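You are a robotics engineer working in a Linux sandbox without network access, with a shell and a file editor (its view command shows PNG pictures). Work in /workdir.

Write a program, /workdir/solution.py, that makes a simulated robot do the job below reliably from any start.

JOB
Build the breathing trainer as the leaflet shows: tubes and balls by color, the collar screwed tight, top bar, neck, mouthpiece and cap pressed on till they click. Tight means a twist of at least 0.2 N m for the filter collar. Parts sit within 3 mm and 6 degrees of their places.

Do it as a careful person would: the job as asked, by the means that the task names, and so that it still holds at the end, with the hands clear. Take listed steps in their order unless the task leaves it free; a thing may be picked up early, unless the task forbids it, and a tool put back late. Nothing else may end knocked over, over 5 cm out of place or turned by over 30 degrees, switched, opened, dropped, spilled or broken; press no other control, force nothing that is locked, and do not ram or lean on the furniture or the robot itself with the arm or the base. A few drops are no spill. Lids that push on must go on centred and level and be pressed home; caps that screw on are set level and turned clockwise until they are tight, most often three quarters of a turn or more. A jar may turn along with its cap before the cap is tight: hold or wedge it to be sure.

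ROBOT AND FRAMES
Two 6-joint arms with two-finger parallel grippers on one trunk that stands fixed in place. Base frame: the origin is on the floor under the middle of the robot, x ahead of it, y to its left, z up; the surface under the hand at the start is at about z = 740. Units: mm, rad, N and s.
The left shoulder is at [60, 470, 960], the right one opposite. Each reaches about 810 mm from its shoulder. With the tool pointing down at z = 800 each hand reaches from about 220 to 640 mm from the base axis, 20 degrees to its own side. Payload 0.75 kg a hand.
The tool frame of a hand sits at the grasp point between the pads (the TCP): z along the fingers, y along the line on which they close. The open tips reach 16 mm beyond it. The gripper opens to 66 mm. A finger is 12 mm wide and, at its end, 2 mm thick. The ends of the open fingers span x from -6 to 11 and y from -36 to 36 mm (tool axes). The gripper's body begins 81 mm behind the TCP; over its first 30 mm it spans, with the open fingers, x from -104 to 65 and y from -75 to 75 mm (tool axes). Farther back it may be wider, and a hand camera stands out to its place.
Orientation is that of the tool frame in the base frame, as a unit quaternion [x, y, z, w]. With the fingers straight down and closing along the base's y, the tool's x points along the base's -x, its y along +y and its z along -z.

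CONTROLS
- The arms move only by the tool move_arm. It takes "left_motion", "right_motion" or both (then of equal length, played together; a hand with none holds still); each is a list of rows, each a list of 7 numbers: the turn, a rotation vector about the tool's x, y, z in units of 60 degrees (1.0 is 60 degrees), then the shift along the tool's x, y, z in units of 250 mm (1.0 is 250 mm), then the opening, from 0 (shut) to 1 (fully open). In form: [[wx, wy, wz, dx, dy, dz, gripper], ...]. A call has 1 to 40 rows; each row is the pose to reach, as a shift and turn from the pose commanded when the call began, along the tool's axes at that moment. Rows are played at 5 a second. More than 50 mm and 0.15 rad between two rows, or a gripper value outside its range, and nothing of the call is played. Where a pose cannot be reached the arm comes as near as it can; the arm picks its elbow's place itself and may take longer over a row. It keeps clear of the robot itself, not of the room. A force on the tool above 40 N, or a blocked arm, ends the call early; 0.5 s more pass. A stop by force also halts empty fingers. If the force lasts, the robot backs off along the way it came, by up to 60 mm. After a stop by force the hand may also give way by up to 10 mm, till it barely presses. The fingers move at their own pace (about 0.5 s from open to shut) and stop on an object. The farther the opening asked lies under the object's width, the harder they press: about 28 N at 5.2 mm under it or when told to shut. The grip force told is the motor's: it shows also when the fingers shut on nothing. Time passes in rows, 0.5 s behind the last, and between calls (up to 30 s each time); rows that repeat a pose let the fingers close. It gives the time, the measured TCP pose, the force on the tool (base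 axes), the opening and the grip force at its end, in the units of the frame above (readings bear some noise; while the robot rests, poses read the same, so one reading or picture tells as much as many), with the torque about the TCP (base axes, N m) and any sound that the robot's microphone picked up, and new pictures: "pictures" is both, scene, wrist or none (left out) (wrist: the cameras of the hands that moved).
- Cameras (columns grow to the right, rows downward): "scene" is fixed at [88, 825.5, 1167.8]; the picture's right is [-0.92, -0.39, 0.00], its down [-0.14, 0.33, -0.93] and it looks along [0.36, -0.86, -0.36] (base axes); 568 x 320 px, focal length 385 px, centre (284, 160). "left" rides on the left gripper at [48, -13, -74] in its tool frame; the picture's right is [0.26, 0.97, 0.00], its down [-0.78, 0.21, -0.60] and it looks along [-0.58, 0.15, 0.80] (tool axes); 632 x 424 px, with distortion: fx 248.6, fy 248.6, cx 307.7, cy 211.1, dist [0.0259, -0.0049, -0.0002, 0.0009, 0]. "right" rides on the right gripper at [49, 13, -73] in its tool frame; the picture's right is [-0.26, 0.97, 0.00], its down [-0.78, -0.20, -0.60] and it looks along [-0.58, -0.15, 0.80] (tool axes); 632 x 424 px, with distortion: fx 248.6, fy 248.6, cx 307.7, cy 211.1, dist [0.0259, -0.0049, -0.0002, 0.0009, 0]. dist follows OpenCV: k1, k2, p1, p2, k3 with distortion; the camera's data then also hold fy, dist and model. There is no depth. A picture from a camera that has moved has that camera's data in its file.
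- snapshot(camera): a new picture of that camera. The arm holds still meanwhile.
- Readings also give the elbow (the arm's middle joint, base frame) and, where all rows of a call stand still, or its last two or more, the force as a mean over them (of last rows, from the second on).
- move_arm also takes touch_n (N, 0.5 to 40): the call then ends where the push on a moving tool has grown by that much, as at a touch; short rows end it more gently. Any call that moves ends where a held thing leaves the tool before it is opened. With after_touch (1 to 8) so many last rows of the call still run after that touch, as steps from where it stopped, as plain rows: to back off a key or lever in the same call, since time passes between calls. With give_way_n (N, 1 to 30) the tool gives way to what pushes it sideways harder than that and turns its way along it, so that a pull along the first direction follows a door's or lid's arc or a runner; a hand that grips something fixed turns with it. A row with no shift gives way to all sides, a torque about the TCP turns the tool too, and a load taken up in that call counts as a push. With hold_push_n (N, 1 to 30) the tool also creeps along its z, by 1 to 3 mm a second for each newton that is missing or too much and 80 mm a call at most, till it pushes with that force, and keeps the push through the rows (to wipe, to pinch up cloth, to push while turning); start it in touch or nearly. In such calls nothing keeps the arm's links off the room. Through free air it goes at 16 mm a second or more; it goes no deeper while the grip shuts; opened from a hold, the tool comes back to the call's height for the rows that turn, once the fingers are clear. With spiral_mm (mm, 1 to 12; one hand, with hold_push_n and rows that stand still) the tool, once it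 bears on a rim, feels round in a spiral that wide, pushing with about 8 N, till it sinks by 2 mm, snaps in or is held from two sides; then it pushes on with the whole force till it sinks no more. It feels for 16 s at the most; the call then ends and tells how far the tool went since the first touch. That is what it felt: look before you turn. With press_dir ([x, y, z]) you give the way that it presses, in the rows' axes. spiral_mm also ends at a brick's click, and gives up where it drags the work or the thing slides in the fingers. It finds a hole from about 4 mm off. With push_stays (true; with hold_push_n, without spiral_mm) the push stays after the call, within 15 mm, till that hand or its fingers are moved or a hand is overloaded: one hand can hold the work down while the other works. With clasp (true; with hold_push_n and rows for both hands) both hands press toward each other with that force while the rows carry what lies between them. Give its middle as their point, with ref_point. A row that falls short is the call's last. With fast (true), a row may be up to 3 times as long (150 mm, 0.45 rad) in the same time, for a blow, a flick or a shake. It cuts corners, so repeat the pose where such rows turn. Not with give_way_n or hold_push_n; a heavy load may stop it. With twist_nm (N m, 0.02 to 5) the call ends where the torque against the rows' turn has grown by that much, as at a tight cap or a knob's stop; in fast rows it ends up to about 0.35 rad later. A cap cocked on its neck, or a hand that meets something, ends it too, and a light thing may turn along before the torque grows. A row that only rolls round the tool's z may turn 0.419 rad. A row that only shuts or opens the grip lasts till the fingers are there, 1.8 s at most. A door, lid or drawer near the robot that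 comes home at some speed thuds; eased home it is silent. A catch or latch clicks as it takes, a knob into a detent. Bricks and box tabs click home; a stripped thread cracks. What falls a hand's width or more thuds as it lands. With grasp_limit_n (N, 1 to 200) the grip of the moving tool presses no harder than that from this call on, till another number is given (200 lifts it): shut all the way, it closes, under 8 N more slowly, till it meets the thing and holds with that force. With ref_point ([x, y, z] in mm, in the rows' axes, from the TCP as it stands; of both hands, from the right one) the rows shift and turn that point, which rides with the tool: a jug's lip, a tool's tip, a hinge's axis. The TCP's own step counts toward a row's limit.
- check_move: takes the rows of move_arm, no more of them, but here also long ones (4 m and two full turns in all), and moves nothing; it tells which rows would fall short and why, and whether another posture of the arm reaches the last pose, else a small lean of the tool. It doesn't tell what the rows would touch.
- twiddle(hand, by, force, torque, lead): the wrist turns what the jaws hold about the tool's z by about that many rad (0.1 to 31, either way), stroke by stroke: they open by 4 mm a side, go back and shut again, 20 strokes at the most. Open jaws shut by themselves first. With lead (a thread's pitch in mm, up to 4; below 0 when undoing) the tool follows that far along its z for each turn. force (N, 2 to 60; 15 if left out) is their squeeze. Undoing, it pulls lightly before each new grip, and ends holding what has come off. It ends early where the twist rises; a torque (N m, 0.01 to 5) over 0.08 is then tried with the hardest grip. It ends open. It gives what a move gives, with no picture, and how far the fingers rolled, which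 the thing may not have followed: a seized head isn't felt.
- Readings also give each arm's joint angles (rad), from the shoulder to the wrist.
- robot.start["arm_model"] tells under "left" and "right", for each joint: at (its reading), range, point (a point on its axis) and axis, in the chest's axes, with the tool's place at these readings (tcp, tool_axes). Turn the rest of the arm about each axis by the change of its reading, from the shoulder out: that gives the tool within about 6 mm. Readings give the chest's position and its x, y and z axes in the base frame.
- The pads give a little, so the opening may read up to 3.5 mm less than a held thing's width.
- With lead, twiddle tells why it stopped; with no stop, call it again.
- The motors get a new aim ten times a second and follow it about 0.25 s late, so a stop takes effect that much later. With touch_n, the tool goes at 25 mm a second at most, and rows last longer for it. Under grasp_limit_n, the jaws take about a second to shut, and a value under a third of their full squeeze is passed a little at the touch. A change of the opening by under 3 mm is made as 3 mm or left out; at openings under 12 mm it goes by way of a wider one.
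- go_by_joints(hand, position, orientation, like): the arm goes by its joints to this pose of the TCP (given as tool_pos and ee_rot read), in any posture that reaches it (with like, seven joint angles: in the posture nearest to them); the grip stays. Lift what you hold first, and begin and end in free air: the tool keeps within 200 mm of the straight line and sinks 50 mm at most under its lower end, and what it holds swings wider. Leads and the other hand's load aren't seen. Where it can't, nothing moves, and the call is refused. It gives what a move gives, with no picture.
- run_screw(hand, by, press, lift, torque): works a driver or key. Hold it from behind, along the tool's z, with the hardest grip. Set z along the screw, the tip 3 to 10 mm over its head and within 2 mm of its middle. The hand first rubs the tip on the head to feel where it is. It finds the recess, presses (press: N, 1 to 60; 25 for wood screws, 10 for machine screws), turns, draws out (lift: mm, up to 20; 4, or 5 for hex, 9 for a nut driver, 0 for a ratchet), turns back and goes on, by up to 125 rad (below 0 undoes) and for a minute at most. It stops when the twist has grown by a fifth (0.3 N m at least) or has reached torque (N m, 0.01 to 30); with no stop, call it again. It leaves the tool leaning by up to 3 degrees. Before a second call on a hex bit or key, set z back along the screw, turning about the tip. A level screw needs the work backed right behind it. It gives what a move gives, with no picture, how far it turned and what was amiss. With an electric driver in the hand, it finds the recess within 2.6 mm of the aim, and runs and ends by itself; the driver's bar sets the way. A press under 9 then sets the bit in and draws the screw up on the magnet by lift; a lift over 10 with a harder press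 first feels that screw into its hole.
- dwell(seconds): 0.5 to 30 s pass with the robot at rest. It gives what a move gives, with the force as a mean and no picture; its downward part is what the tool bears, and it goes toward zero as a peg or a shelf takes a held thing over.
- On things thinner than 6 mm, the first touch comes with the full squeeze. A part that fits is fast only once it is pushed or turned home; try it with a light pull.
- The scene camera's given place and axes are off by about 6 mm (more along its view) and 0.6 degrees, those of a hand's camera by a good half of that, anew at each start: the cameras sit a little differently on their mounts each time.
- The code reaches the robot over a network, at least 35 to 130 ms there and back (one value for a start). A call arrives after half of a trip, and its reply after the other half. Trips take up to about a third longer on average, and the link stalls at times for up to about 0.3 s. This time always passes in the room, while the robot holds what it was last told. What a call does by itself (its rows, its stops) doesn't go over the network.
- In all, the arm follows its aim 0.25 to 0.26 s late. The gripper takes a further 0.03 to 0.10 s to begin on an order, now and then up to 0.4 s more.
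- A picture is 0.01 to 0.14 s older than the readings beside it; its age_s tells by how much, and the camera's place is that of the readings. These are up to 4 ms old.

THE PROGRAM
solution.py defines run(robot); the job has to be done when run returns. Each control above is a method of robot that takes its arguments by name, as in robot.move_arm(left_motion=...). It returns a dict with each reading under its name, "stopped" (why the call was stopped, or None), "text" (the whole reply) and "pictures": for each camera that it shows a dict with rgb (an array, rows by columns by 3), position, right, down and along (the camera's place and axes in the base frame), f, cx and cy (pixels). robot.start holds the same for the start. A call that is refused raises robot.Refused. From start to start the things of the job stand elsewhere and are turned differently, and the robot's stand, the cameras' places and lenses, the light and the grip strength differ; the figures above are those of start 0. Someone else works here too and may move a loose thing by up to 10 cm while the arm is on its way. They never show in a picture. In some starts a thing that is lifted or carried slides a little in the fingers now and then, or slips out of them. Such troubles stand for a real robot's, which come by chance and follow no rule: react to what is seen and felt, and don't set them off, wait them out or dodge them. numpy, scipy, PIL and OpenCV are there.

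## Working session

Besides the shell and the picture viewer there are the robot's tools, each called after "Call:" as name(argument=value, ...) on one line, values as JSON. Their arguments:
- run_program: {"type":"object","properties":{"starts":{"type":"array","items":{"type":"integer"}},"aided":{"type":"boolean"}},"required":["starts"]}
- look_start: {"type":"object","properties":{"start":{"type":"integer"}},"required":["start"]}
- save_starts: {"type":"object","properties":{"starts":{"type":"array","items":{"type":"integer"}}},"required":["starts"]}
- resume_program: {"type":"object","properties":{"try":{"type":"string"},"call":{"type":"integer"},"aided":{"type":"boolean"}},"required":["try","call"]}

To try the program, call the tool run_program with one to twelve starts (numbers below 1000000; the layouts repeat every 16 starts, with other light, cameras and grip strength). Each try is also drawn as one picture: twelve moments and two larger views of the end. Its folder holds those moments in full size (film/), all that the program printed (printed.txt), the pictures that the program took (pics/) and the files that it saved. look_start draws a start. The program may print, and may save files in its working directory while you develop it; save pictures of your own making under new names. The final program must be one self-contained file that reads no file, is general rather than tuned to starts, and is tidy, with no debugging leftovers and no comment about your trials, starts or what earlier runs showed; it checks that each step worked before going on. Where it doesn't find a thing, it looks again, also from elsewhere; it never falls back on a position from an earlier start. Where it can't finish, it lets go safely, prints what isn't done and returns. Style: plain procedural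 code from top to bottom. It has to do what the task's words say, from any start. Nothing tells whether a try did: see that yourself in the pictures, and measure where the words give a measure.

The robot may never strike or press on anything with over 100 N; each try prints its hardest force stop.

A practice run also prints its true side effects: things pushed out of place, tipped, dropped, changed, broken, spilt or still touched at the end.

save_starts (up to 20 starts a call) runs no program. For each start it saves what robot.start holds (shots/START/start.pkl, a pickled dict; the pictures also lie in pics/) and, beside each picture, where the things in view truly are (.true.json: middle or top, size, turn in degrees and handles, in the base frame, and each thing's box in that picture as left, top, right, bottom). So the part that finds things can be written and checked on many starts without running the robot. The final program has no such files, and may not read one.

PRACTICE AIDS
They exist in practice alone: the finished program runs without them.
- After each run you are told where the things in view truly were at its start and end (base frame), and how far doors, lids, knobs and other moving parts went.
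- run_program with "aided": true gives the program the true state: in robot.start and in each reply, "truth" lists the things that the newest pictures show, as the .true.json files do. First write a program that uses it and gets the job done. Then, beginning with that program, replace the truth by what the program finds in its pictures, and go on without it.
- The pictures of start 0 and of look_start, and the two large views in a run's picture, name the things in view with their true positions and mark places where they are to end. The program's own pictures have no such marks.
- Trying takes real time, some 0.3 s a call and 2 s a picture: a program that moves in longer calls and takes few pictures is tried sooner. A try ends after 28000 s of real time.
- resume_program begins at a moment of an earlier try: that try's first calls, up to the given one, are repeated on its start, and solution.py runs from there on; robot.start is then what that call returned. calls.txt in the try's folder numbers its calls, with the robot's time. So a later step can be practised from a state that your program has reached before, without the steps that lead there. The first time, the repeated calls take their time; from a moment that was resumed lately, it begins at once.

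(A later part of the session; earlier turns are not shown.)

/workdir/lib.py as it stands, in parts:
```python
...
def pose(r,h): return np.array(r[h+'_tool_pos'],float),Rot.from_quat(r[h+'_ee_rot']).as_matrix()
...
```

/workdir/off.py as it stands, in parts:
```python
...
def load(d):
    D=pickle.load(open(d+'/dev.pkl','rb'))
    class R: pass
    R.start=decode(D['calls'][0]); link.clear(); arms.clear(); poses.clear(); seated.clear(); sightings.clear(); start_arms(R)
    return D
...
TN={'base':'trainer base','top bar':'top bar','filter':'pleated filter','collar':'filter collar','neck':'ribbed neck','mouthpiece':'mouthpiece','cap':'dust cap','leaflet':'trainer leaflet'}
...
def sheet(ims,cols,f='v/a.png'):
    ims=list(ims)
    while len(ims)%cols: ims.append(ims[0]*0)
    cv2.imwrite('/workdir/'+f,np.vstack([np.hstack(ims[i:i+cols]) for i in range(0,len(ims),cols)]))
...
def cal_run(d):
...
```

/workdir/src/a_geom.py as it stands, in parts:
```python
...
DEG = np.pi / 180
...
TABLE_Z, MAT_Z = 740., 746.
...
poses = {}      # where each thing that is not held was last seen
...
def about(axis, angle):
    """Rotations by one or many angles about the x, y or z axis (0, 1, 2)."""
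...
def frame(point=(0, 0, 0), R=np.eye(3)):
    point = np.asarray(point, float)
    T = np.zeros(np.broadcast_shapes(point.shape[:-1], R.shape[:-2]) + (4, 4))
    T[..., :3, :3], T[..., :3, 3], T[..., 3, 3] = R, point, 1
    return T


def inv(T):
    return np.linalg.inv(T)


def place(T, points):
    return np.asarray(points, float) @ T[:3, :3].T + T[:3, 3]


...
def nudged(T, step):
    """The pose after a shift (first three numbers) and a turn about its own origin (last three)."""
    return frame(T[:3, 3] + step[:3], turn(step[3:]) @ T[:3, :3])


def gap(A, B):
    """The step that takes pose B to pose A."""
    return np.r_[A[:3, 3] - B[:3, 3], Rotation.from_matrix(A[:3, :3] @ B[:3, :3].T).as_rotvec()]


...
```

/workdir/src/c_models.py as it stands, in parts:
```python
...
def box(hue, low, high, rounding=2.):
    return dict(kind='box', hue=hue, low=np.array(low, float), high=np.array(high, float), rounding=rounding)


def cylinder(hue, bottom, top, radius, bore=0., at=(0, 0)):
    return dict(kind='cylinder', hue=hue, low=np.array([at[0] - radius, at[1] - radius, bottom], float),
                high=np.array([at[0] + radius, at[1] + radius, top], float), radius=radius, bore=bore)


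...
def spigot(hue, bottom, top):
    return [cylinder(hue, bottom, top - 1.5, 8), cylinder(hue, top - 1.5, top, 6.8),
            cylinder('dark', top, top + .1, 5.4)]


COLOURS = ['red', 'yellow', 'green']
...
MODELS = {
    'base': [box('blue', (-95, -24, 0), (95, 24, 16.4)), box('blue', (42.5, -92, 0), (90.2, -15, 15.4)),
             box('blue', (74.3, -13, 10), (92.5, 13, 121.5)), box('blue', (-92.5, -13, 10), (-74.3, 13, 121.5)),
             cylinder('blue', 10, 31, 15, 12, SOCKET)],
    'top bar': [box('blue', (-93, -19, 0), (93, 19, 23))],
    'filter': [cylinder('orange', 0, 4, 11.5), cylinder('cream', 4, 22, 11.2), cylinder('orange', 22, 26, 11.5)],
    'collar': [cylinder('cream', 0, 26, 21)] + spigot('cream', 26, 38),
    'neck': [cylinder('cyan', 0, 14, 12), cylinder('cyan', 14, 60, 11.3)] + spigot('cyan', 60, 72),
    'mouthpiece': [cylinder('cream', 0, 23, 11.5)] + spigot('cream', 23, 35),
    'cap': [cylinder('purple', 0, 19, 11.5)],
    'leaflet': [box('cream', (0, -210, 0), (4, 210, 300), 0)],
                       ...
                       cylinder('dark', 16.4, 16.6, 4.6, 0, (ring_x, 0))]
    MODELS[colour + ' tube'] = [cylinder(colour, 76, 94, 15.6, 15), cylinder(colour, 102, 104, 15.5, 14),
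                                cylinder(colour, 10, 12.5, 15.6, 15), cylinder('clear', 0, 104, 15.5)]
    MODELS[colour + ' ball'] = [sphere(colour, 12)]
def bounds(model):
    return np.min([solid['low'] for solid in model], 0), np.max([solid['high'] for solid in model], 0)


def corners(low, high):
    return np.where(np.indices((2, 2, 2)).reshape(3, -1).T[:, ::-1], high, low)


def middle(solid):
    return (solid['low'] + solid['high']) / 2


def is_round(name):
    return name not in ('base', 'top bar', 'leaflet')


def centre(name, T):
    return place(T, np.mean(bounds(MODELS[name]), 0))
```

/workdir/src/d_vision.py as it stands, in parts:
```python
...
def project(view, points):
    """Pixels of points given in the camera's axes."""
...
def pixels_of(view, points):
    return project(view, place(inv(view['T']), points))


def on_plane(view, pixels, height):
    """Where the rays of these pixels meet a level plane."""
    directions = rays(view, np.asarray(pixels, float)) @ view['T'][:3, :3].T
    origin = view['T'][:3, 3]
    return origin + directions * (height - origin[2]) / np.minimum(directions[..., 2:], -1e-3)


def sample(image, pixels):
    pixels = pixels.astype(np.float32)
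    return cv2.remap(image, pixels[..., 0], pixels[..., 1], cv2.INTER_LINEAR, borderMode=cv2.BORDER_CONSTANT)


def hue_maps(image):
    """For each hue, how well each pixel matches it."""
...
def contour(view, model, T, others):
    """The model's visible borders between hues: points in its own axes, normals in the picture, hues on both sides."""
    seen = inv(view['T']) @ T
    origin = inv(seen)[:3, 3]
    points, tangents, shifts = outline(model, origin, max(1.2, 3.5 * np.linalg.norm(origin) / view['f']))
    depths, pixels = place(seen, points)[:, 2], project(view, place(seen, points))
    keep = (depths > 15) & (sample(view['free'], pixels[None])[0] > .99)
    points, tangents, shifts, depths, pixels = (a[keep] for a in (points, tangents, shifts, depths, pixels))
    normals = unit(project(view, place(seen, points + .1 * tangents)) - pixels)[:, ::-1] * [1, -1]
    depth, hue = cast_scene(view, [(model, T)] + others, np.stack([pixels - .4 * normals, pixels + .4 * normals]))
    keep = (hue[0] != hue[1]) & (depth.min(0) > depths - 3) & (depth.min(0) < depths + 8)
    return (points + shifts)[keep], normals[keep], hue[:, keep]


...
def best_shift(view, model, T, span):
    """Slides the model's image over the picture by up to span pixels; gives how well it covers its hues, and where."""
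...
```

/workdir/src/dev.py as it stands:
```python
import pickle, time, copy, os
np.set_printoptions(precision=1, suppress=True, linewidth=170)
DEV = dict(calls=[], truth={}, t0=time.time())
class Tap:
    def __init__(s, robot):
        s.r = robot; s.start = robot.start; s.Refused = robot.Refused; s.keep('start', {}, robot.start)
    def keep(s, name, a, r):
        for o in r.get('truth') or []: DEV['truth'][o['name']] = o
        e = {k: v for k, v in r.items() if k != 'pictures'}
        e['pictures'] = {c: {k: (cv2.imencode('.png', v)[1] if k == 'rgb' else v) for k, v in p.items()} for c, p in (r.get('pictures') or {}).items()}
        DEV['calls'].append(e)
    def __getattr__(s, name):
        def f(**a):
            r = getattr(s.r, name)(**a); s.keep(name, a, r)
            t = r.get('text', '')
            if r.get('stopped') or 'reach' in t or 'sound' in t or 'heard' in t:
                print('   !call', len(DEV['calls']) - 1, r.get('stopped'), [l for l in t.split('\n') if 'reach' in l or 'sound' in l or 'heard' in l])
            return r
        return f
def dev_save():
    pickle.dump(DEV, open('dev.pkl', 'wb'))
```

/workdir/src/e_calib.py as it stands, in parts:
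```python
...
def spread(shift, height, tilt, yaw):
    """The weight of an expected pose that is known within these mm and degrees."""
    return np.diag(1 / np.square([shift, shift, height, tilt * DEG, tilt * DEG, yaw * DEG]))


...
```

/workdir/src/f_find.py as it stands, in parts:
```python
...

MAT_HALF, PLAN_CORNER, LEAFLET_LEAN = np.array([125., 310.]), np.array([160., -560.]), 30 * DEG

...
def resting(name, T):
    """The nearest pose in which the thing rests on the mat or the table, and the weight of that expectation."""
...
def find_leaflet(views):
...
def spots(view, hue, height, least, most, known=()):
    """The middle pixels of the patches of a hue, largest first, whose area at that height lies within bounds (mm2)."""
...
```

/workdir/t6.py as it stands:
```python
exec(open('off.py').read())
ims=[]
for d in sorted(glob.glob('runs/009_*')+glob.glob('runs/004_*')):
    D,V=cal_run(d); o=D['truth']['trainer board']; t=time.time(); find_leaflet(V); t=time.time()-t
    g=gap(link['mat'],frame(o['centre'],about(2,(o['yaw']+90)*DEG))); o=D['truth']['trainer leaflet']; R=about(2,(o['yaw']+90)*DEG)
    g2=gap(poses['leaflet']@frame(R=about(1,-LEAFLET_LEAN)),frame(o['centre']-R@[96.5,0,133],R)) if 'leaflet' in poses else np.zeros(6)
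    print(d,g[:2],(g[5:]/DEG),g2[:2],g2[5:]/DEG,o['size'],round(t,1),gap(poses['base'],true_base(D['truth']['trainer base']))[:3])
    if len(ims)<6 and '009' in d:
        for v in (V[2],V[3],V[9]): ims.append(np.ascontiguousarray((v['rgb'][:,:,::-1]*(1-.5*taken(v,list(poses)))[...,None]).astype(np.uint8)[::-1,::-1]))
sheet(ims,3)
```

```bash
cd /workdir; sed -i "s/o=D\['truth'\]\['trainer leaflet'\];/o=D['truth'].get('trainer leaflet',dict(centre=np.zeros(3),yaw=-90,size=0));/" t6.py; python3 t6.py
```

```text
runs/004_start11 [2. 0.] [0.] [ 8.5 -2.7] [1.] [420.0, 193.0, 265.0] 1.1 [ 4.2 -0.6  1.5]
runs/004_start2 [-2.  0.] [0.] [0.4 1. ] [0.] [420.0, 193.0, 265.0] 1.2 [2.3 0.2 0.9]
runs/004_start4 [-2. -2.] [0.] [  1.2 -16.9] [0.] [420.0, 193.0, 265.0] 1.2 [-0.7 -2.6  1.8]
runs/009_start107 [4. 0.] [0.] [ 4.5 -4. ] [0.] [420.0, 193.0, 265.0] 1.3 [ 3.7 -1.  -0.5]
runs/009_start125 [-6.  0.] [0.] [799.   13.7] [9.] 0 1.3 [ 4.9  1.2 -0.3]
runs/009_start143 [-2. -2.] [0.] [-1.5 -6. ] [-0.] [420.0, 193.0, 265.0] 1.4 [-1.3 -1.7 -0.1]
runs/009_start17 [0. 0.] [0.] [842.5  84.6] [2.] 0 0.9 [3.1 2.  0.4]
runs/009_start36 [-6. -2.] [0.] [770.7  30.2] [-6.] 0 1.0 [-2.  -1.8 -0. ]
runs/009_start55 [-2.  4.] [0.] [816.5 104. ] [0.] 0 1.2 [ 4.6  5.6 -1.6]
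runs/009_start73 [2. 2.] [0.] [ 5.4 -3.5] [2.] [420.0, 193.0, 265.0] 1.1 [ 1.8  3.2 -0.1]
runs/009_start90 [0. 3.] [1.] [-3.6  4.3] [1.] [420.0, 193.0, 265.0] 1.0 [ 1.8  4.6 -0.2]
```

View /workdir/v/a.png

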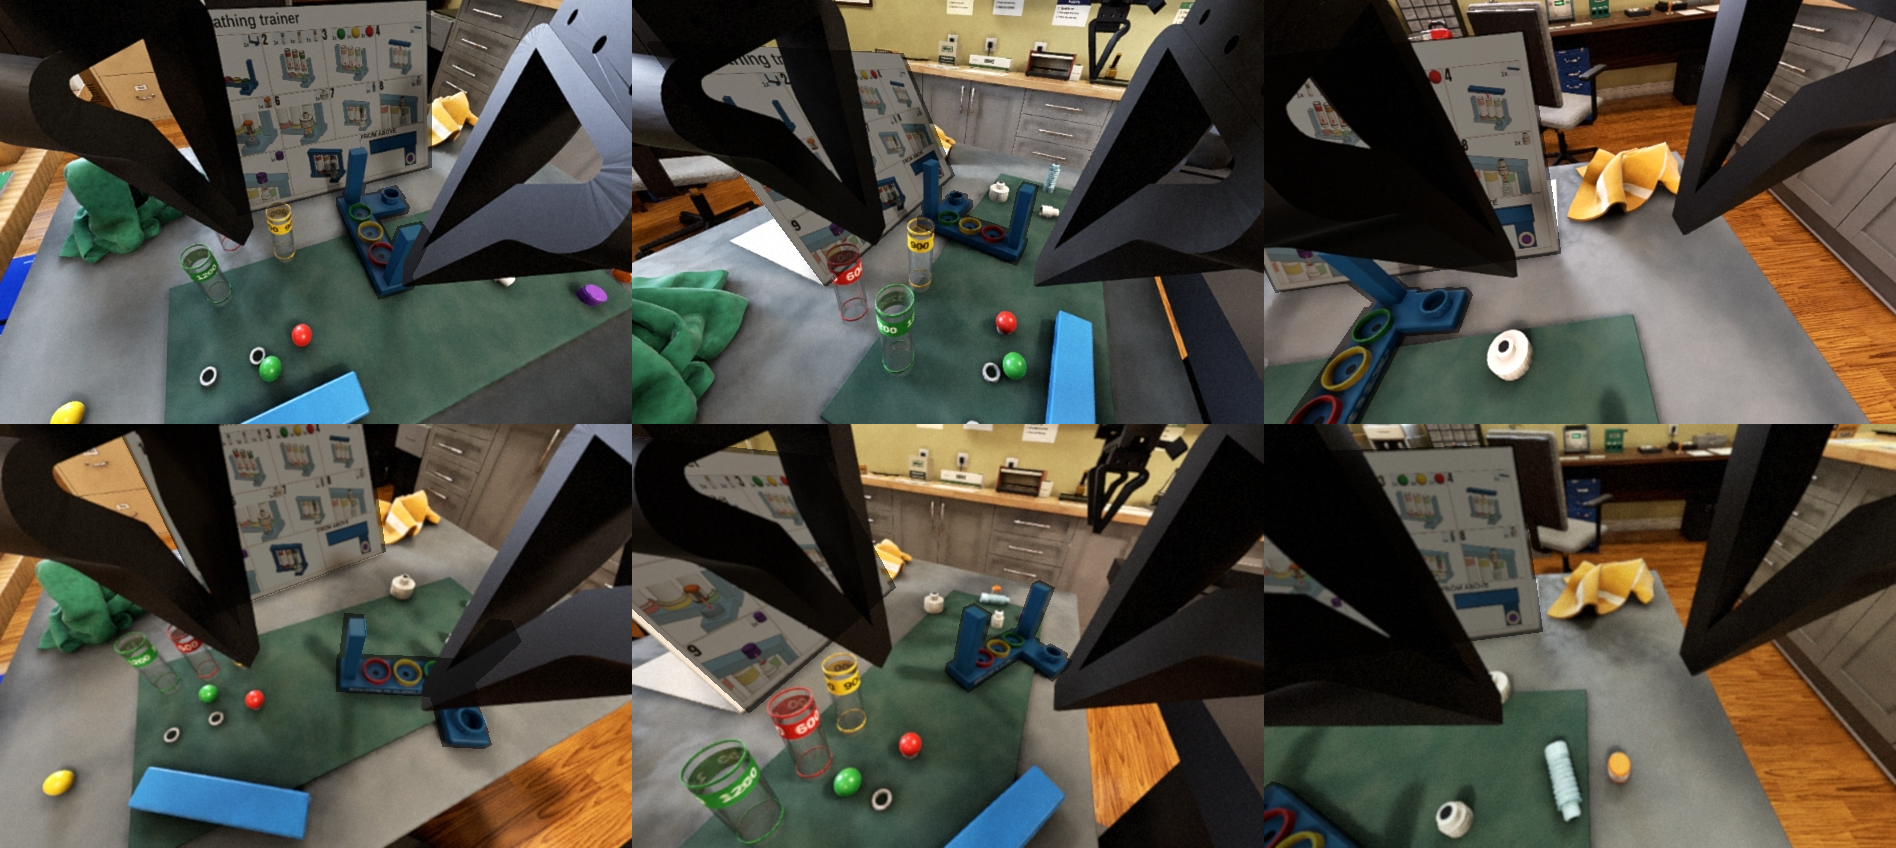

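```bash
cd /workdir; cat >> src/f_find.py <<'EOF'
def attitudes(name):
    """The ways in which the thing may rest."""
    if name == 'top bar':
        return list(about(2, np.arange(0, 180, 10) * DEG))
    lying = list(about(2, np.arange(0, 180 if name == 'filter' else 360, 15) * DEG) @ about(1, np.pi / 2))
    return [np.eye(3)] + lying * ('ball' not in name)


def match_spot(view, name, pixel):
    """Fits the thing, resting in the ways that suit best, to the patch around a pixel."""
    model, trials = MODELS[name], []
    anchor = middle(model[0]) if 'tube' in name else np.mean(bounds(model), 0)
    for R in attitudes(name):
        height = place(resting(name, frame(on_plane(view, pixel, MAT_Z), R))[0], anchor)[2]
        T = resting(name, frame(on_plane(view, pixel, height) - R @ anchor, R))[0]
        trials.append(best_shift(view, model, T, 14))
    return [fit([view], model, T, *resting(name, T), reaches=(6, 4, 2.5))
            for _, T in trials[:1] + sorted(trials[1:], key=lambda trial: -trial[0])[:3]]


EOF
cat > t7.py <<'EOF'
exec(open('off.py').read())
names=sys.argv[1].split(','); F={n:[] for n in names}
for d in sorted(glob.glob('runs/004_*')):
    D,V=cal_run(d)
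    for n in names:
        o=D['truth'][TN[n]]; c=np.array(o['centre'])
        for v in V:
            s=place(inv(v['T']),c); u=project(v,s)
            if np.linalg.norm(s)>(215 if 'tube' in n or 'bar' in n else 170) or s[2]<30 or sample(v['free'],u[None,None])[0,0]<1 or abs(u[0]-316)>260 or abs(u[1]-212)>180: continue
            Rs=[R for R in attitudes(n) if (R[2,2]<.5)==(o['tilt']>45)]
            tr=sorted([best_shift(v,MODELS[n],frame(c-R@np.mean(bounds(MODELS[n]),0),R),15) for R in Rs],key=lambda t:-t[0])[:3]
            f=max([fit([v],MODELS[n],T,*resting(n,T)) for _,T in tr],key=lambda f:f['score'])
            F[n].append((v,f)); print(n,d[-3:],v['i'],round(f['score'],2),f['count'],centre(n,f['T'])-c,o['tilt'])
ims=[]
for n in names:
    for v,f in sorted(F[n],key=lambda x:-x[1]['count'])[:int(sys.argv[2])]:
        u=pixels_of(v,place(f['T'],corners(*bounds(MODELS[n])))); m=(u.min(0)+u.max(0))/2; w=(u.max(0)-u.min(0)).max()*.5; sc=230/w
        A=np.array([[-sc,0,230+sc*m[0]],[0,-sc,230+sc*m[1]]]); im=cv2.warpAffine(v['rgb'][:,:,::-1],A,(460,460),flags=cv2.INTER_CUBIC)
        for p in pixels_of(v,place(f['T'],contour(v,MODELS[n],f['T'],[])[0])): cv2.circle(im,tuple(np.round(A@np.r_[p,1]).astype(int)),1,(255,0,255),-1)
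        ims.append(im)
sheet(ims,4)
pickle.dump({n:[({k:x for k,x in v.items() if k not in('maps','image')},f['T']) for v,f in F[n] if f['score']>.3] for n in names},open('close.pkl','wb'))
EOF
python3 t7.py collar,mouthpiece,neck,filter,cap 4 | tail -70
```

```text
collar t11 11 0.87 77 [ 4.8 -0.9  0.3] 0
collar t11 12 0.54 93 [ 1.5 -2.4 -1.1] 0
mouthpiece t11 13 0.58 93 [ 4.8 -0.9  0.5] 90
mouthpiece t11 14 0.56 67 [ 2.3 -2.  -0.7] 90
filter t11 15 0.6 86 [ 5.  -2.9 -2.7] 90
filter t11 16 0.64 104 [ 5.  -3.8 -3. ] 90
filter t11 17 0.64 107 [ 4.9 -2.1 -2.9] 90
cap t11 15 0.84 36 [ 2.9 -1.7  0.8] 0
cap t11 16 0.56 55 [-1.3 -3.9  0.3] 0
cap t11 17 0.67 52 [ 0.4 -2.1  0.2] 0
collar rt2 15 0.85 78 [ 0.7 -1.  -3.2] 0
collar rt2 16 0.58 97 [ 0.1 -1.1 -3.1] 0
mouthpiece rt2 17 0.54 100 [ 0.5 -1.6 -1.4] 90
mouthpiece rt2 18 0.54 84 [-3.1 -2.5 -1.8] 90
cap rt2 19 0.82 36 [-0.9 -1.8  1. ] 0
cap rt2 20 0.53 59 [-5.7 -4.8 -0. ] 0
cap rt2 21 0.69 57 [-2.3 -2.5 -0.8] 0
collar rt4 15 0.89 45 [-3.8 -4.  -0.5] 0
collar rt4 16 0.11 54 [37.1  5.9  0.2] 0
mouthpiece rt4 17 0.61 93 [-3.5 -4.  -0.5] 90
mouthpiece rt4 18 0.67 70 [-6.4 -4.2 -1. ] 90
cap rt4 19 0.88 36 [-5.3 -4.5  0.8] 0
cap rt4 20 0.67 60 [-6.1 -3.9 -1.6] 0
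```

View /workdir/v/a.png

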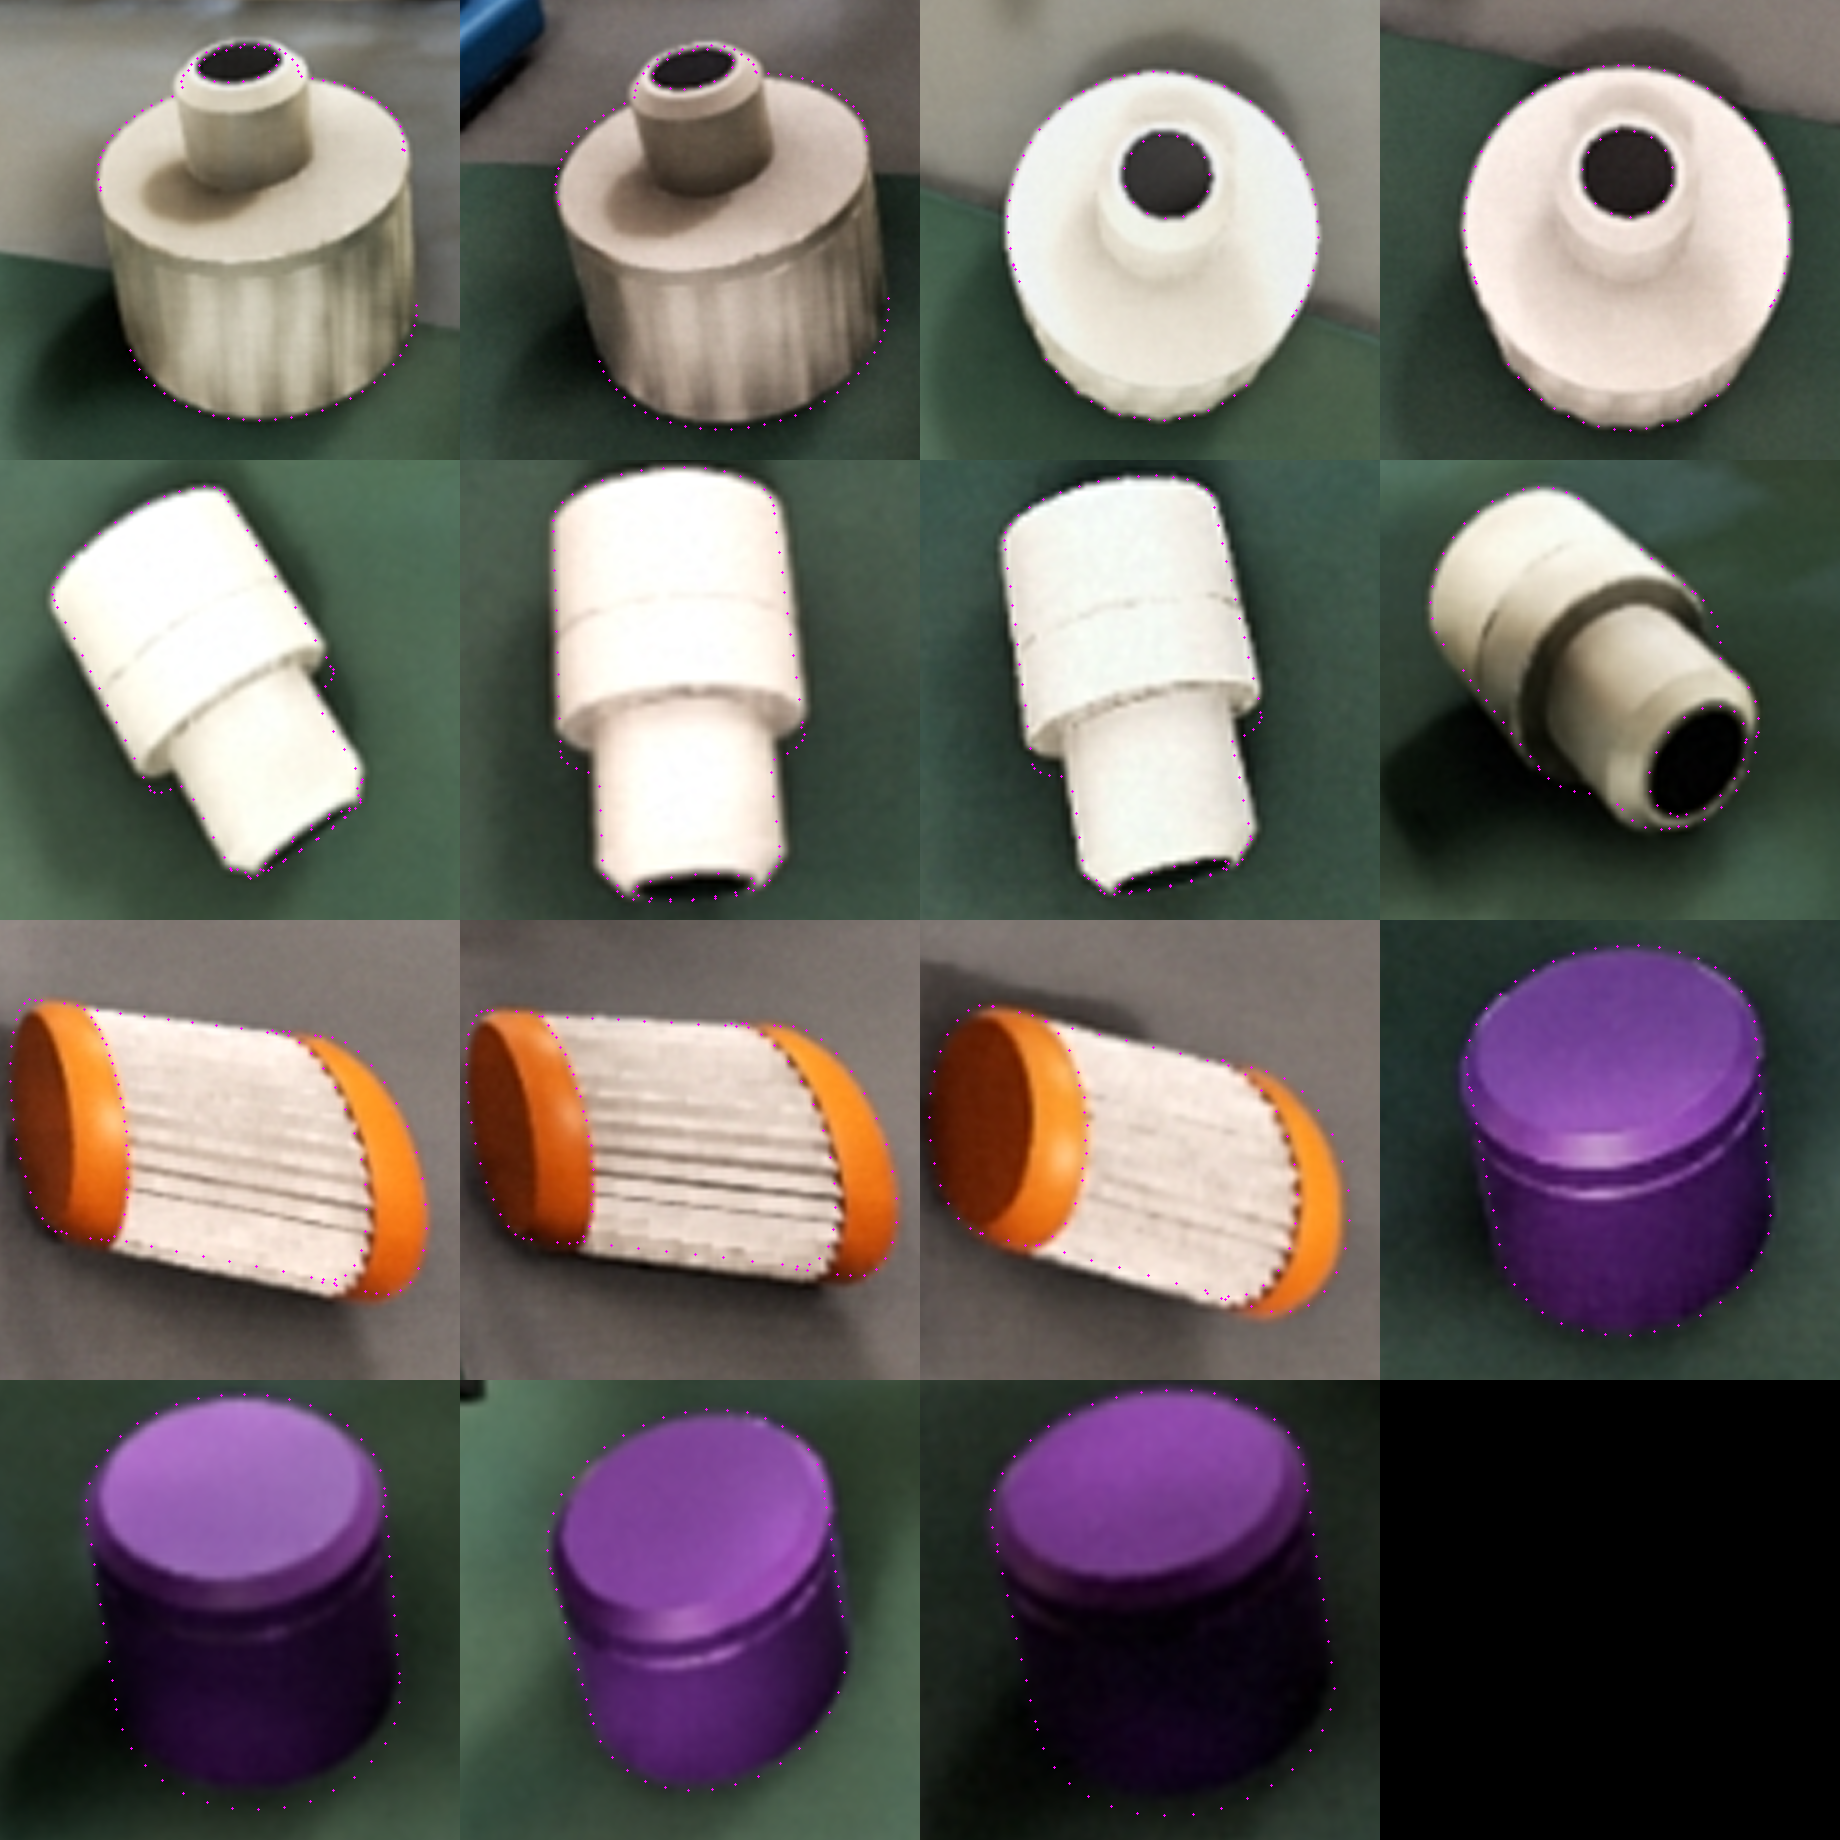

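```bash
cd /workdir; python3 - <<'EOF'
s=open('src/c_models.py').read()
s=s.replace("""cylinder(hue, bottom, top - 1.5, 8), cylinder(hue, top - 1.5, top, 6.8),""","""cylinder(hue, bottom, top - 2.2, 8.4), cylinder(hue, top - 2.2, top, 6.4),""")
s=s.replace("cylinder('cream', 0, 26, 21)] + spigot('cream', 26, 38)","cylinder('cream', 0, 24, 21)] + spigot('cream', 24, 38)")
s=s.replace("cylinder('cyan', 14, 60, 11.3)] + spigot('cyan', 60, 72)","cylinder('cyan', 14, 58, 11.3)] + spigot('cyan', 58, 72)")
s=s.replace("cylinder('cream', 0, 23, 11.5)] + spigot('cream', 23, 35)","cylinder('cream', 0, 21, 11.7)] + spigot('cream', 21, 35)")
s=s.replace("[cylinder('purple', 0, 19, 11.5)]","[cylinder('purple', 0, 17, 11.7), cylinder('purple', 17, 19, 10)]")
s=s.replace("[cylinder('orange', 0, 4, 11.5), cylinder('cream', 4, 22, 11.2), cylinder('orange', 22, 26, 11.5)]","[cylinder('orange', 1.5, 4, 11.5), cylinder('orange', 0, 1.5, 10), cylinder('cream', 4, 22, 11.4),\n               cylinder('orange', 22, 24.5, 11.5), cylinder('orange', 24.5, 26, 10)]")
open('src/c_models.py','w').write(s)
s=open('src/d_vision.py').read()
s=s.replace("(depth.min(0) > depths - 3)","(depth.min(0) > depths - 5)")
open('src/d_vision.py','w').write(s)
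EOF
sed -i "s/215 if 'tube' in n or 'bar' in n else 170/230 if 'tube' in n or 'bar' in n or 'neck' in n else 170/" t7.py; python3 t7.py "red tube,yellow tube,green tube,neck,top bar,red ball" 2 | tail -70
```

```text
red tube t11 21 0.5 170 [ 4.5  0.8 -0.3] 0
red tube t11 22 0.38 163 [1.  2.3 0.3] 0
red tube t11 23 0.49 152 [ 3.4 -1.2 -0. ] 0
red tube t11 24 0.38 110 [ 4.5  0.1 -1.5] 0
yellow tube t11 21 0.56 161 [ 5.7  0.5 -1.1] 0
yellow tube t11 22 0.59 101 [3.5 3.2 0.1] 0
yellow tube t11 23 0.55 168 [ 4.8 -0.4 -0.6] 0
yellow tube t11 24 0.56 163 [ 4.   1.1 -0.5] 0
green tube t11 25 0.34 177 [ 4.6  0.1 -0. ] 0
green tube t11 26 0.35 165 [ 3.5  2.3 -1.1] 0
neck t11 16 0.1 56 [50.3 -9.8  0.4] 0
neck t11 17 0.02 65 [24.4 -8.5 -0.1] 0
top bar t11 27 0.76 140 [ 8.7  2.4 -8.4] 0
top bar t11 28 0.51 129 [ 4.8 -0.3 -1.4] 0
red tube rt2 26 0.23 168 [ 1.3  0.5 -2.1] 0
red tube rt2 27 0.25 170 [-0.5  2.4 -2.2] 0
red tube rt2 28 0.28 160 [ 2.1 -0.1 -2.6] 0
red tube rt2 29 0.21 155 [ 1.5  0.  -2.6] 0
red tube rt2 30 0.2 146 [ 1.1  0.5 -2.2] 0
yellow tube rt2 26 0.34 84 [ 0.6  2.6 -0.1] 0
yellow tube rt2 27 0.3 69 [ 0.1  4.1 -1.5] 0
yellow tube rt2 28 0.49 172 [0.8 1.3 0.6] 0
yellow tube rt2 29 0.43 168 [ 0.5  0.6 -1.5] 0
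green tube rt2 30 0.24 181 [ 1.3  1.4 -0. ] 0
green tube rt2 31 0.23 171 [-0.7  2.9 -0.7] 0
neck rt2 19 0.69 47 [-0.4 -2.9 -3.9] 90
neck rt2 20 0.1 51 [13.5  1.  -3.8] 90
neck rt2 21 0.16 38 [11.3 13.4 -0. ] 90
top bar rt2 32 0.5 125 [ 3.3 -0.3 -1.9] 0
top bar rt2 33 0.39 117 [ 4.6 -0.  -1.2] 0
red tube rt4 26 0.31 167 [-1.8  0.   0.3] 0
red tube rt4 27 0.37 165 [-1.2 -0.1  0.5] 0
red tube rt4 28 0.44 176 [-2.6 -1.5  0.8] 0
red tube rt4 29 0.34 155 [-1.5 -0.  -0.5] 0
red tube rt4 30 0.32 85 [-1.9 -0.5 -0.2] 0
red tube rt4 31 0.41 76 [-0.4 -1.  -1. ] 0
yellow tube rt4 28 0.46 204 [-0.8 -1.8 -0.4] 90
yellow tube rt4 29 0.45 203 [-0.4 -1.  -0.8] 90
green tube rt4 27 0.3 201 [0.3 0.1 0.9] 90
green tube rt4 29 0.19 61 [ 3.  15.7  0.6] 90
green tube rt4 30 0.41 207 [-0.2 -1.  -0.6] 90
green tube rt4 31 0.33 182 [ 0.4 -0.1  0.1] 90
top bar rt4 32 0.58 148 [ 0.5  0.1 -3.3] 0
top bar rt4 33 0.39 142 [ 2.4 -1.5  0.1] 0
```

View /workdir/v/a.png

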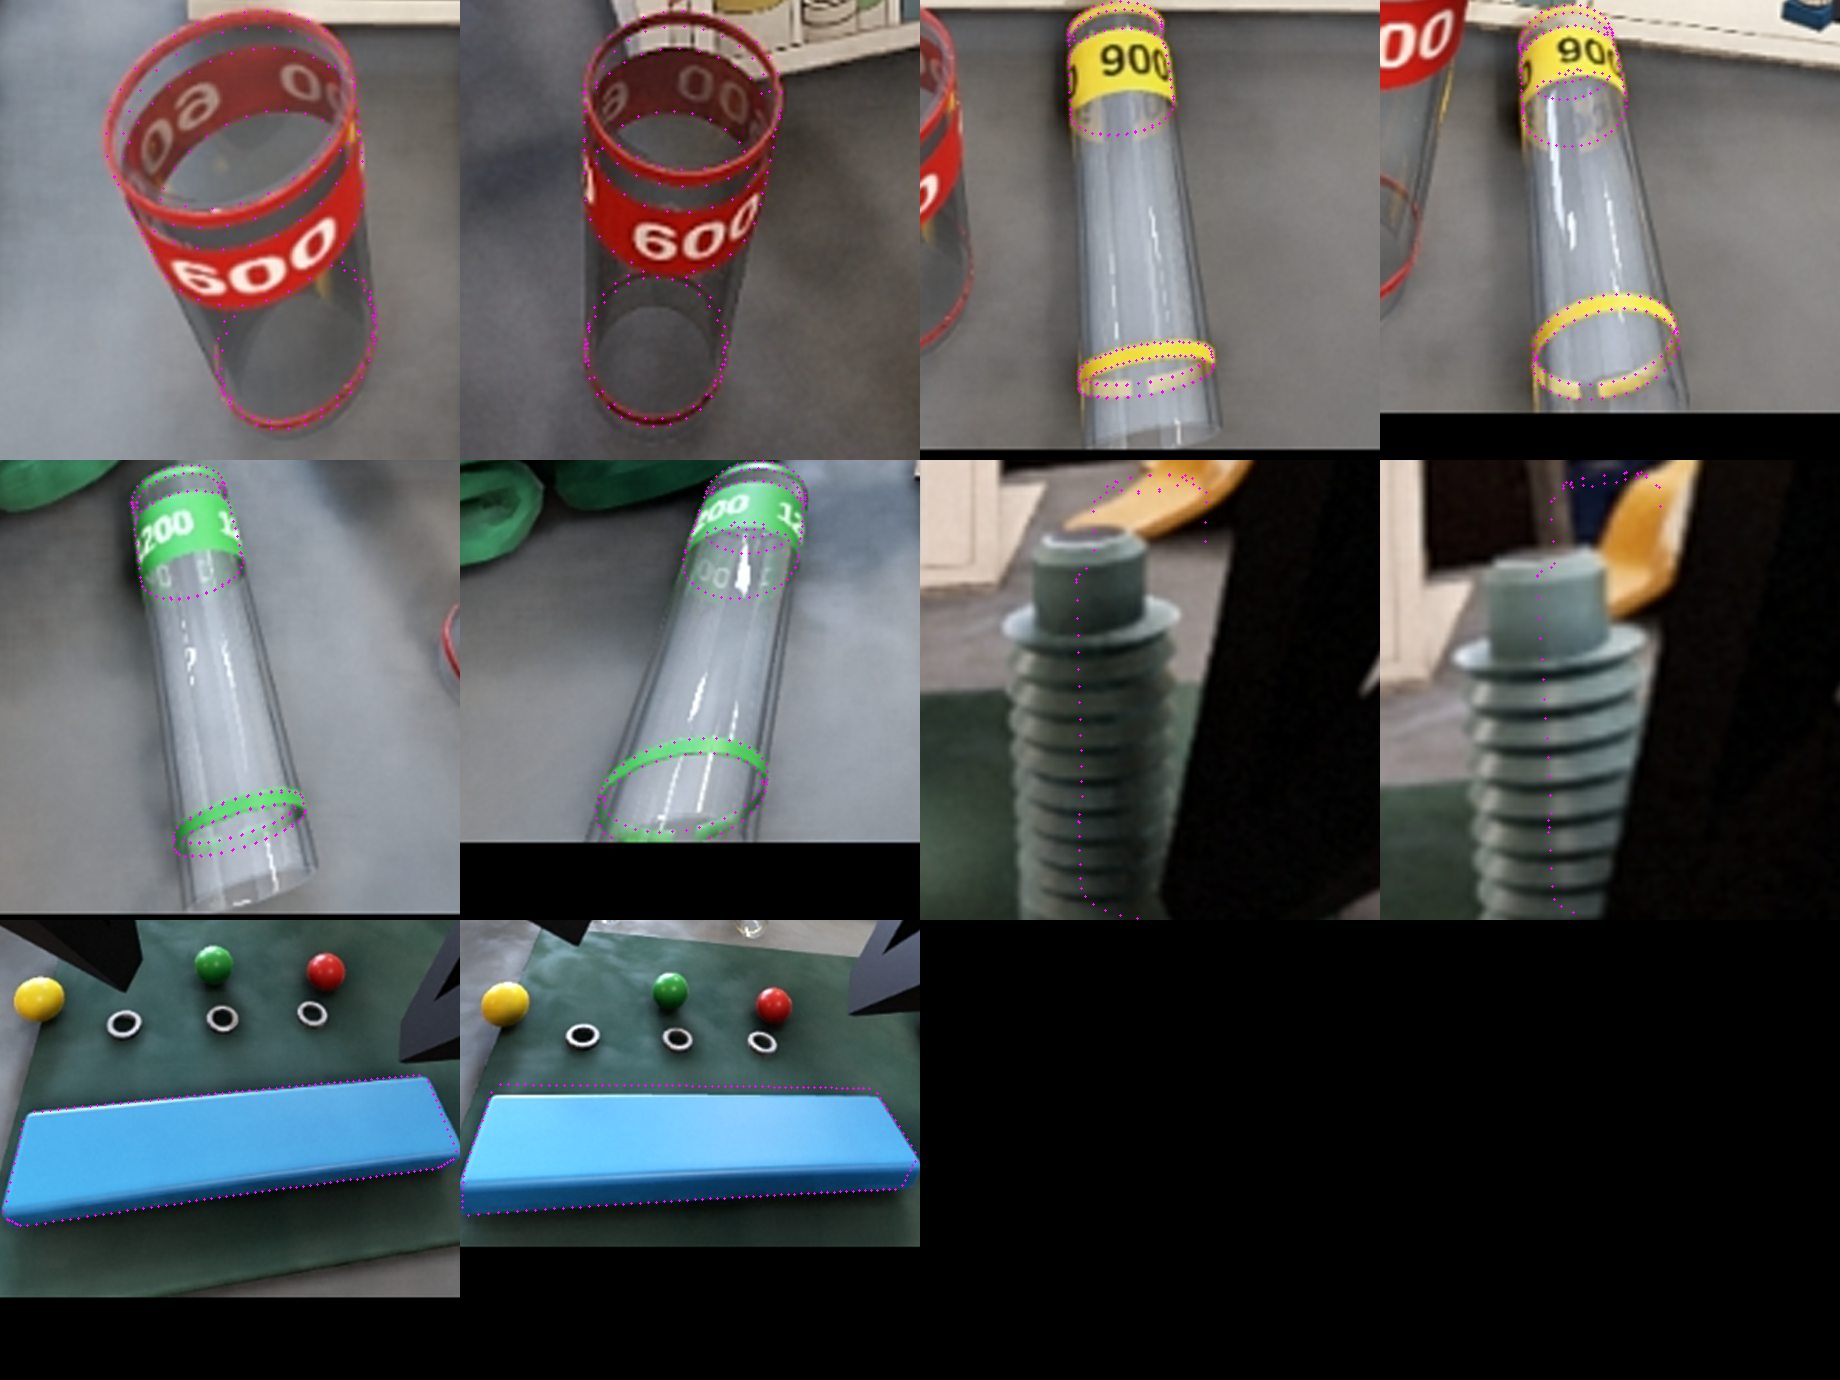

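```bash
cd /workdir; cat > t8.py <<'EOF'
exec(open('off.py').read())
C=pickle.load(open('close.pkl','rb'))
def prep(v):
    v['image']=cv2.GaussianBlur(v['rgb'].astype(np.float32),(0,0),.6); v['maps']=hue_maps(v['image']); return v
def optimise(names,make,p,steps=(1,.4),most=12):
    data=[(n,prep(v),T) for n in names for v,T in C[n][:most]]; p=dict(p)
    def sc(p,upd=False):
        s=[]
        for i,(n,v,T) in enumerate(data):
            MODELS[n]=make(n,**p); f=fit([v],MODELS[n],T,*resting(n,T),reaches=(5,3,2.5) if upd else (2.5,)); s.append(f['score'])
            if upd: data[i]=(n,v,f['T'])
        return np.mean(s)
    for st in steps:
        sc(p,True); best=sc(p)
        for k in p:
            for sg in (1,-1):
                ok=False
                while True:
                    q=dict(p); q[k]=round(p[k]+sg*st,2); s=sc(q)
                    if s>best+.001: best,p,ok=s,q,True
                    else: break
                if ok: break
        print(names,round(best,3),p)
if 'top bar' in C:
    optimise(['top bar'],lambda n,a,b,z:[box('blue',(-a,-b,z),(a,b,23))],dict(z=6,a=93,b=19),(2,1,.4))
    optimise([c+' tube' for c in COLOURS],lambda n,b0,b1,r,r0,rb,rr,l0,l1:[cylinder(n.split()[0],b0,b1,r,r-.3),cylinder(n.split()[0],r0,104,rr,rb),cylinder(n.split()[0],l0,l1,r,r-.3),cylinder('clear',0,104,15.5)],dict(b0=76,b1=94,r=15.6,r0=102,rb=14,rr=15.5,l0=10,l1=12.5),most=5)
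else:
    sp=lambda h,b,t,r,c,d:[cylinder(h,b,t-c,r),cylinder(h,t-c,t,r-c),cylinder('dark',t,t+.1,d)]
    optimise(['mouthpiece'],lambda n,R,b,r,c,d:[cylinder('cream',0,b,R)]+sp('cream',b,35,r,c,d),dict(R=11.7,b=21,r=8.4,c=2,d=5.4),(.6,.3))
    optimise(['collar'],lambda n,R,b,r,c,d:[cylinder('cream',0,b,R)]+sp('cream',b,38,r,c,d),dict(R=21,b=24,r=8.4,c=2,d=5.4),(.6,.3))
    optimise(['cap'],lambda n,R,b,r:[cylinder('purple',0,b,R),cylinder('purple',b,19,r)],dict(R=11.7,b=17,r=10),(.6,.3))
    optimise(['filter'],lambda n,R,r,a,b,c:[cylinder('orange',a,b,R),cylinder('orange',0,a,r),cylinder('cream',b,26-b,c),cylinder('orange',26-b,26-a,R),cylinder('orange',26-a,26,r)],dict(R=11.5,r=10,a=1.5,b=4,c=11.4),(.6,.3))
EOF
time python3 t8.py; python3 t7.py collar,mouthpiece,filter,cap 4 >/dev/null; python3 t8.py
```

```text
['top bar'] 0.699 {'z': 6, 'a': 93, 'b': 19}
['top bar'] 0.738 {'z': 7, 'a': 94, 'b': 19}
['top bar'] 0.758 {'z': 7.4, 'a': 94, 'b': 19}
['red tube', 'yellow tube', 'green tube'] 0.435 {'b0': 75, 'b1': 95, 'r': 15.6, 'r0': 103, 'rb': 14, 'rr': 15.5, 'l0': 9, 'l1': 12.5}
['red tube', 'yellow tube', 'green tube'] 0.442 {'b0': 75, 'b1': 95, 'r': 15.6, 'r0': 102.6, 'rb': 14, 'rr': 15.9, 'l0': 9.4, 'l1': 12.5}
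['mouthpiece'] 0.73 {'R': 12.3, 'b': 20.4, 'r': 8.4, 'c': 2, 'd': 5.4}
['mouthpiece'] 0.74 {'R': 12.0, 'b': 20.4, 'r': 8.7, 'c': 2.3, 'd': 5.4}
['collar'] 0.634 {'R': 21.6, 'b': 24.6, 'r': 9.6, 'c': 2, 'd': 5.4}
['collar'] 0.656 {'R': 21.9, 'b': 24.6, 'r': 9.6, 'c': 2, 'd': 5.7}
['cap'] 0.85 {'R': 12.3, 'b': 17, 'r': 10}
['cap'] 0.857 {'R': 12.3, 'b': 17.3, 'r': 10.3}
['filter'] 0.789 {'R': 11.5, 'r': 10.6, 'a': 0.9, 'b': 4, 'c': 11.4}
['filter'] 0.855 {'R': 11.5, 'r': 10.6, 'a': 0.9, 'b': 4.3, 'c': 11.7}
real	0m6.398s
user	0m6.014s
sys	0m0.463s
```

```bash
cd /workdir; python3 - <<'EOF'
s=open('src/c_models.py').read()
s=s.replace("top - 2.2, 8.4), cylinder(hue, top - 2.2, top, 6.4)","top - 2.2, 8.7), cylinder(hue, top - 2.2, top, 6.6)").replace("top + .1, 5.4","top + .1, 5.5")
s=s.replace("cylinder('cream', 0, 24, 21)]","cylinder('cream', 0, 24, 21.2)]").replace("cylinder('cream', 0, 21, 11.7)] + spigot('cream', 21, 35)","cylinder('cream', 0, 20.6, 11.8)] + spigot('cream', 20.6, 35)")
s=s.replace("cylinder('purple', 0, 17, 11.7), cylinder('purple', 17, 19, 10)","cylinder('purple', 0, 17.2, 11.9), cylinder('purple', 17.2, 19, 10.1)")
a=s.index("    'filter'"); b=s.index("    'collar'")
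s=s[:a]+"""    'filter': [cylinder('orange', 1, 4.3, 11.5), cylinder('orange', 0, 1, 10.6), cylinder('cream', 4.3, 21.7, 11.5),
               cylinder('orange', 21.7, 25, 11.5), cylinder('orange', 25, 26, 10.6)],
"""+s[b:]
s=s.replace("box('blue', (-93, -19, 0), (93, 19, 23))","box('blue', (-93.3, -19, 7.4), (93.3, 19, 23)), box('clear', (-58, -13, 0), (58, 13, 8))")
s=s.replace("""cylinder(colour, 76, 94, 15.6, 15), cylinder(colour, 102, 104, 15.5, 14),
                                cylinder(colour, 10, 12.5, 15.6, 15)""","""cylinder(colour, 75, 95, 15.6, 15.3), cylinder(colour, 102.5, 104, 15.7, 14),
                                cylinder(colour, 9.4, 12.5, 15.6, 15.3)""")
open('src/c_models.py','w').write(s)
EOF
cat >> src/f_find.py <<'EOF'
def scene_without(*names):
    return [(MODELS[name], T) for name, T in poses.items() if name not in names and name != 'leaflet']


def support(views, name, T):
    """How strongly the views speak for the thing being in this pose, and the pose that they agree on."""
    expected, weight = resting(name, T)
    total, pull = 0., weight @ gap(expected, T)
    for view in views:
        found = fit([view], MODELS[name], T, T, spread(3, 2, 2, 4), scene_without(name), reaches=(5, 2.5))
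        total += (found['score'] - PLAIN_SCORE) * min(found['count'] / 35, 1)
        if found['score'] > PLAIN_SCORE:
            trust = np.linalg.inv(np.linalg.inv(found['evidence'] + spread(50, 50, 50, 50)) + np.linalg.inv(spread(2, 2, 2, 2)))
            weight, pull = weight + trust, pull + trust @ gap(found['T'], T)
    return total, nudged(T, np.linalg.solve(weight, pull))


def search(name, views):
    """Looks for a loose thing all over these views; gives how well it was found, and its pose."""
    model, fits = MODELS[name], []
    low, high = bounds(model)
    size = np.prod(np.sort(high - low)[1:])
    known = [other for other in poses if other != name]
    for view in views:
        for pixel in spots(view, model[0]['hue'], MAT_Z + 25, size / 25, size * 3, known)[:3]:
            fits += match_spot(view, name, pixel)
    tried = []
    for found in sorted(fits, key=lambda f: -f['score'] * min(f['count'], 60)):
        ends = place(found['T'], [(0, 0, 0), (0, 0, 40)] if is_round(name) else [(0, 0, 0)])
        if len(tried) < 6 and found['score'] > PLAIN_SCORE and all(np.abs(ends - other).max() > 6 for other, _ in tried):
            tried.append((ends, support(views, name, found['T'])))
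    return max((result for _, result in tried), key=lambda result: result[0], default=(0., None))


EOF
sed -i 's/^MAT_HALF, PLAN/PLAIN_SCORE = .22   # the share of borders that a model finds by chance\nMAT_HALF, PLAN/' src/f_find.py
cat > t9.py <<'EOF'
exec(open('off.py').read())
ORDER=['top bar']+[c+k for k in (' ball',' tube') for c in COLOURS]+['cap','filter','collar','neck','mouthpiece']
for d in sorted(glob.glob('runs/009_*')):
    D,V=cal_run(d); find_leaflet(V); out=[]; t=time.time()
    for n in ORDER:
        s,T=search(n,V); o=D['truth'][TN[n]]
        if T is None: out.append(n+' NONE'); continue
        poses[n]=T; e=np.linalg.norm(centre(n,T)-o['centre']); tl=np.arccos(T[2,2])/DEG
        out.append('%s %.1f %.0f%s'%(n[:1]+n[-4:] if ' ' in n else n[:4],s,e,' BAD %d/%d'%(tl,o['tilt']) if e>9 or ('ball' not in n and abs(tl-o['tilt'])>20) else ''))
    print(d[14:],int(time.time()-t),' | '.join(out))
EOF
python3 t9.py
```

```text
107 48 t bar 3.3 5 | rball 1.5 6 | yball 0.8 5 | gball 1.3 6 | rtube -0.4 4 | ytube 1.0 7 | gtube -0.3 4 | cap 1.2 4 | filt 2.0 4 | coll 3.6 4 | neck 1.3 3 | mout 3.1 4
125 46 t bar 4.3 7 | rball 0.7 6 | yball 0.8 724 BAD 0/0 | gball 0.2 5 | rtube -0.6 13 BAD 0/0 | ytube 0.0 7 | gtube -0.5 7 | cap 1.5 2 | filt -0.2 718 BAD 0/0 | coll 1.5 6 | neck 2.1 3 | mout 2.5 2
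143 36 t bar 2.9 2 | rball 1.5 3 | yball 0.8 4 | gball 1.3 4 | rtube -0.6 3 | ytube 0.3 4 | green tube NONE | cap 1.1 2 | filt 1.5 2 | coll 3.4 3 | neck 1.9 1 | mout 3.9 2
17 29 t bar 5.4 2 | rball 1.6 3 | yball 1.2 2 | gball 1.3 4 | rtube -0.0 4 | ytube 1.3 3 | gtube 0.1 2 | cap 2.5 6 | filt 1.4 7 | coll 3.0 5 | neck 2.5 8 | mout 2.2 6
36 44 t bar 3.2 5 | rball 1.4 4 | yball 1.0 4 | gball 0.9 4 | rtube -0.1 5 | ytube -0.3 619 BAD 89/90 | gtube -0.4 124 BAD 90/90 | cap 1.6 5 | filt 2.1 7 | coll 1.3 7 | neck 1.6 7 | mout 2.4 6
55 42 t bar 2.1 6 | rball 1.6 8 | yball 0.9 7 | gball 1.4 8 | rtube 0.2 9 | ytube -0.6 627 BAD 89/90 | gtube -0.5 213 BAD 90/0 | cap 2.4 6 | filt 0.1 281 BAD 89/0 | coll 3.6 7 | neck 1.2 8 | mout 2.9 7
73 25 t bar 2.1 4 | rball 1.9 4 | yball 0.7 714 BAD 0/0 | gball 0.6 3 | red tube NONE | ytube 0.7 4 | gtube -0.1 1 | cap 1.7 4 | filt 0.3 722 BAD 90/0 | coll 3.4 4 | neck 1.6 9 | mout 3.2 4
90 31 t bar 3.5 5 | rball 1.0 7 | yball 1.2 548 BAD 0/0 | gball 0.7 5 | rtube -0.6 10 BAD 1/0 | ytube 1.0 8 | gtube -0.2 5 | cap 1.6 5 | filt 0.1 563 BAD 90/0 | coll 3.4 5 | neck 2.1 5 | mout 2.6 4
```

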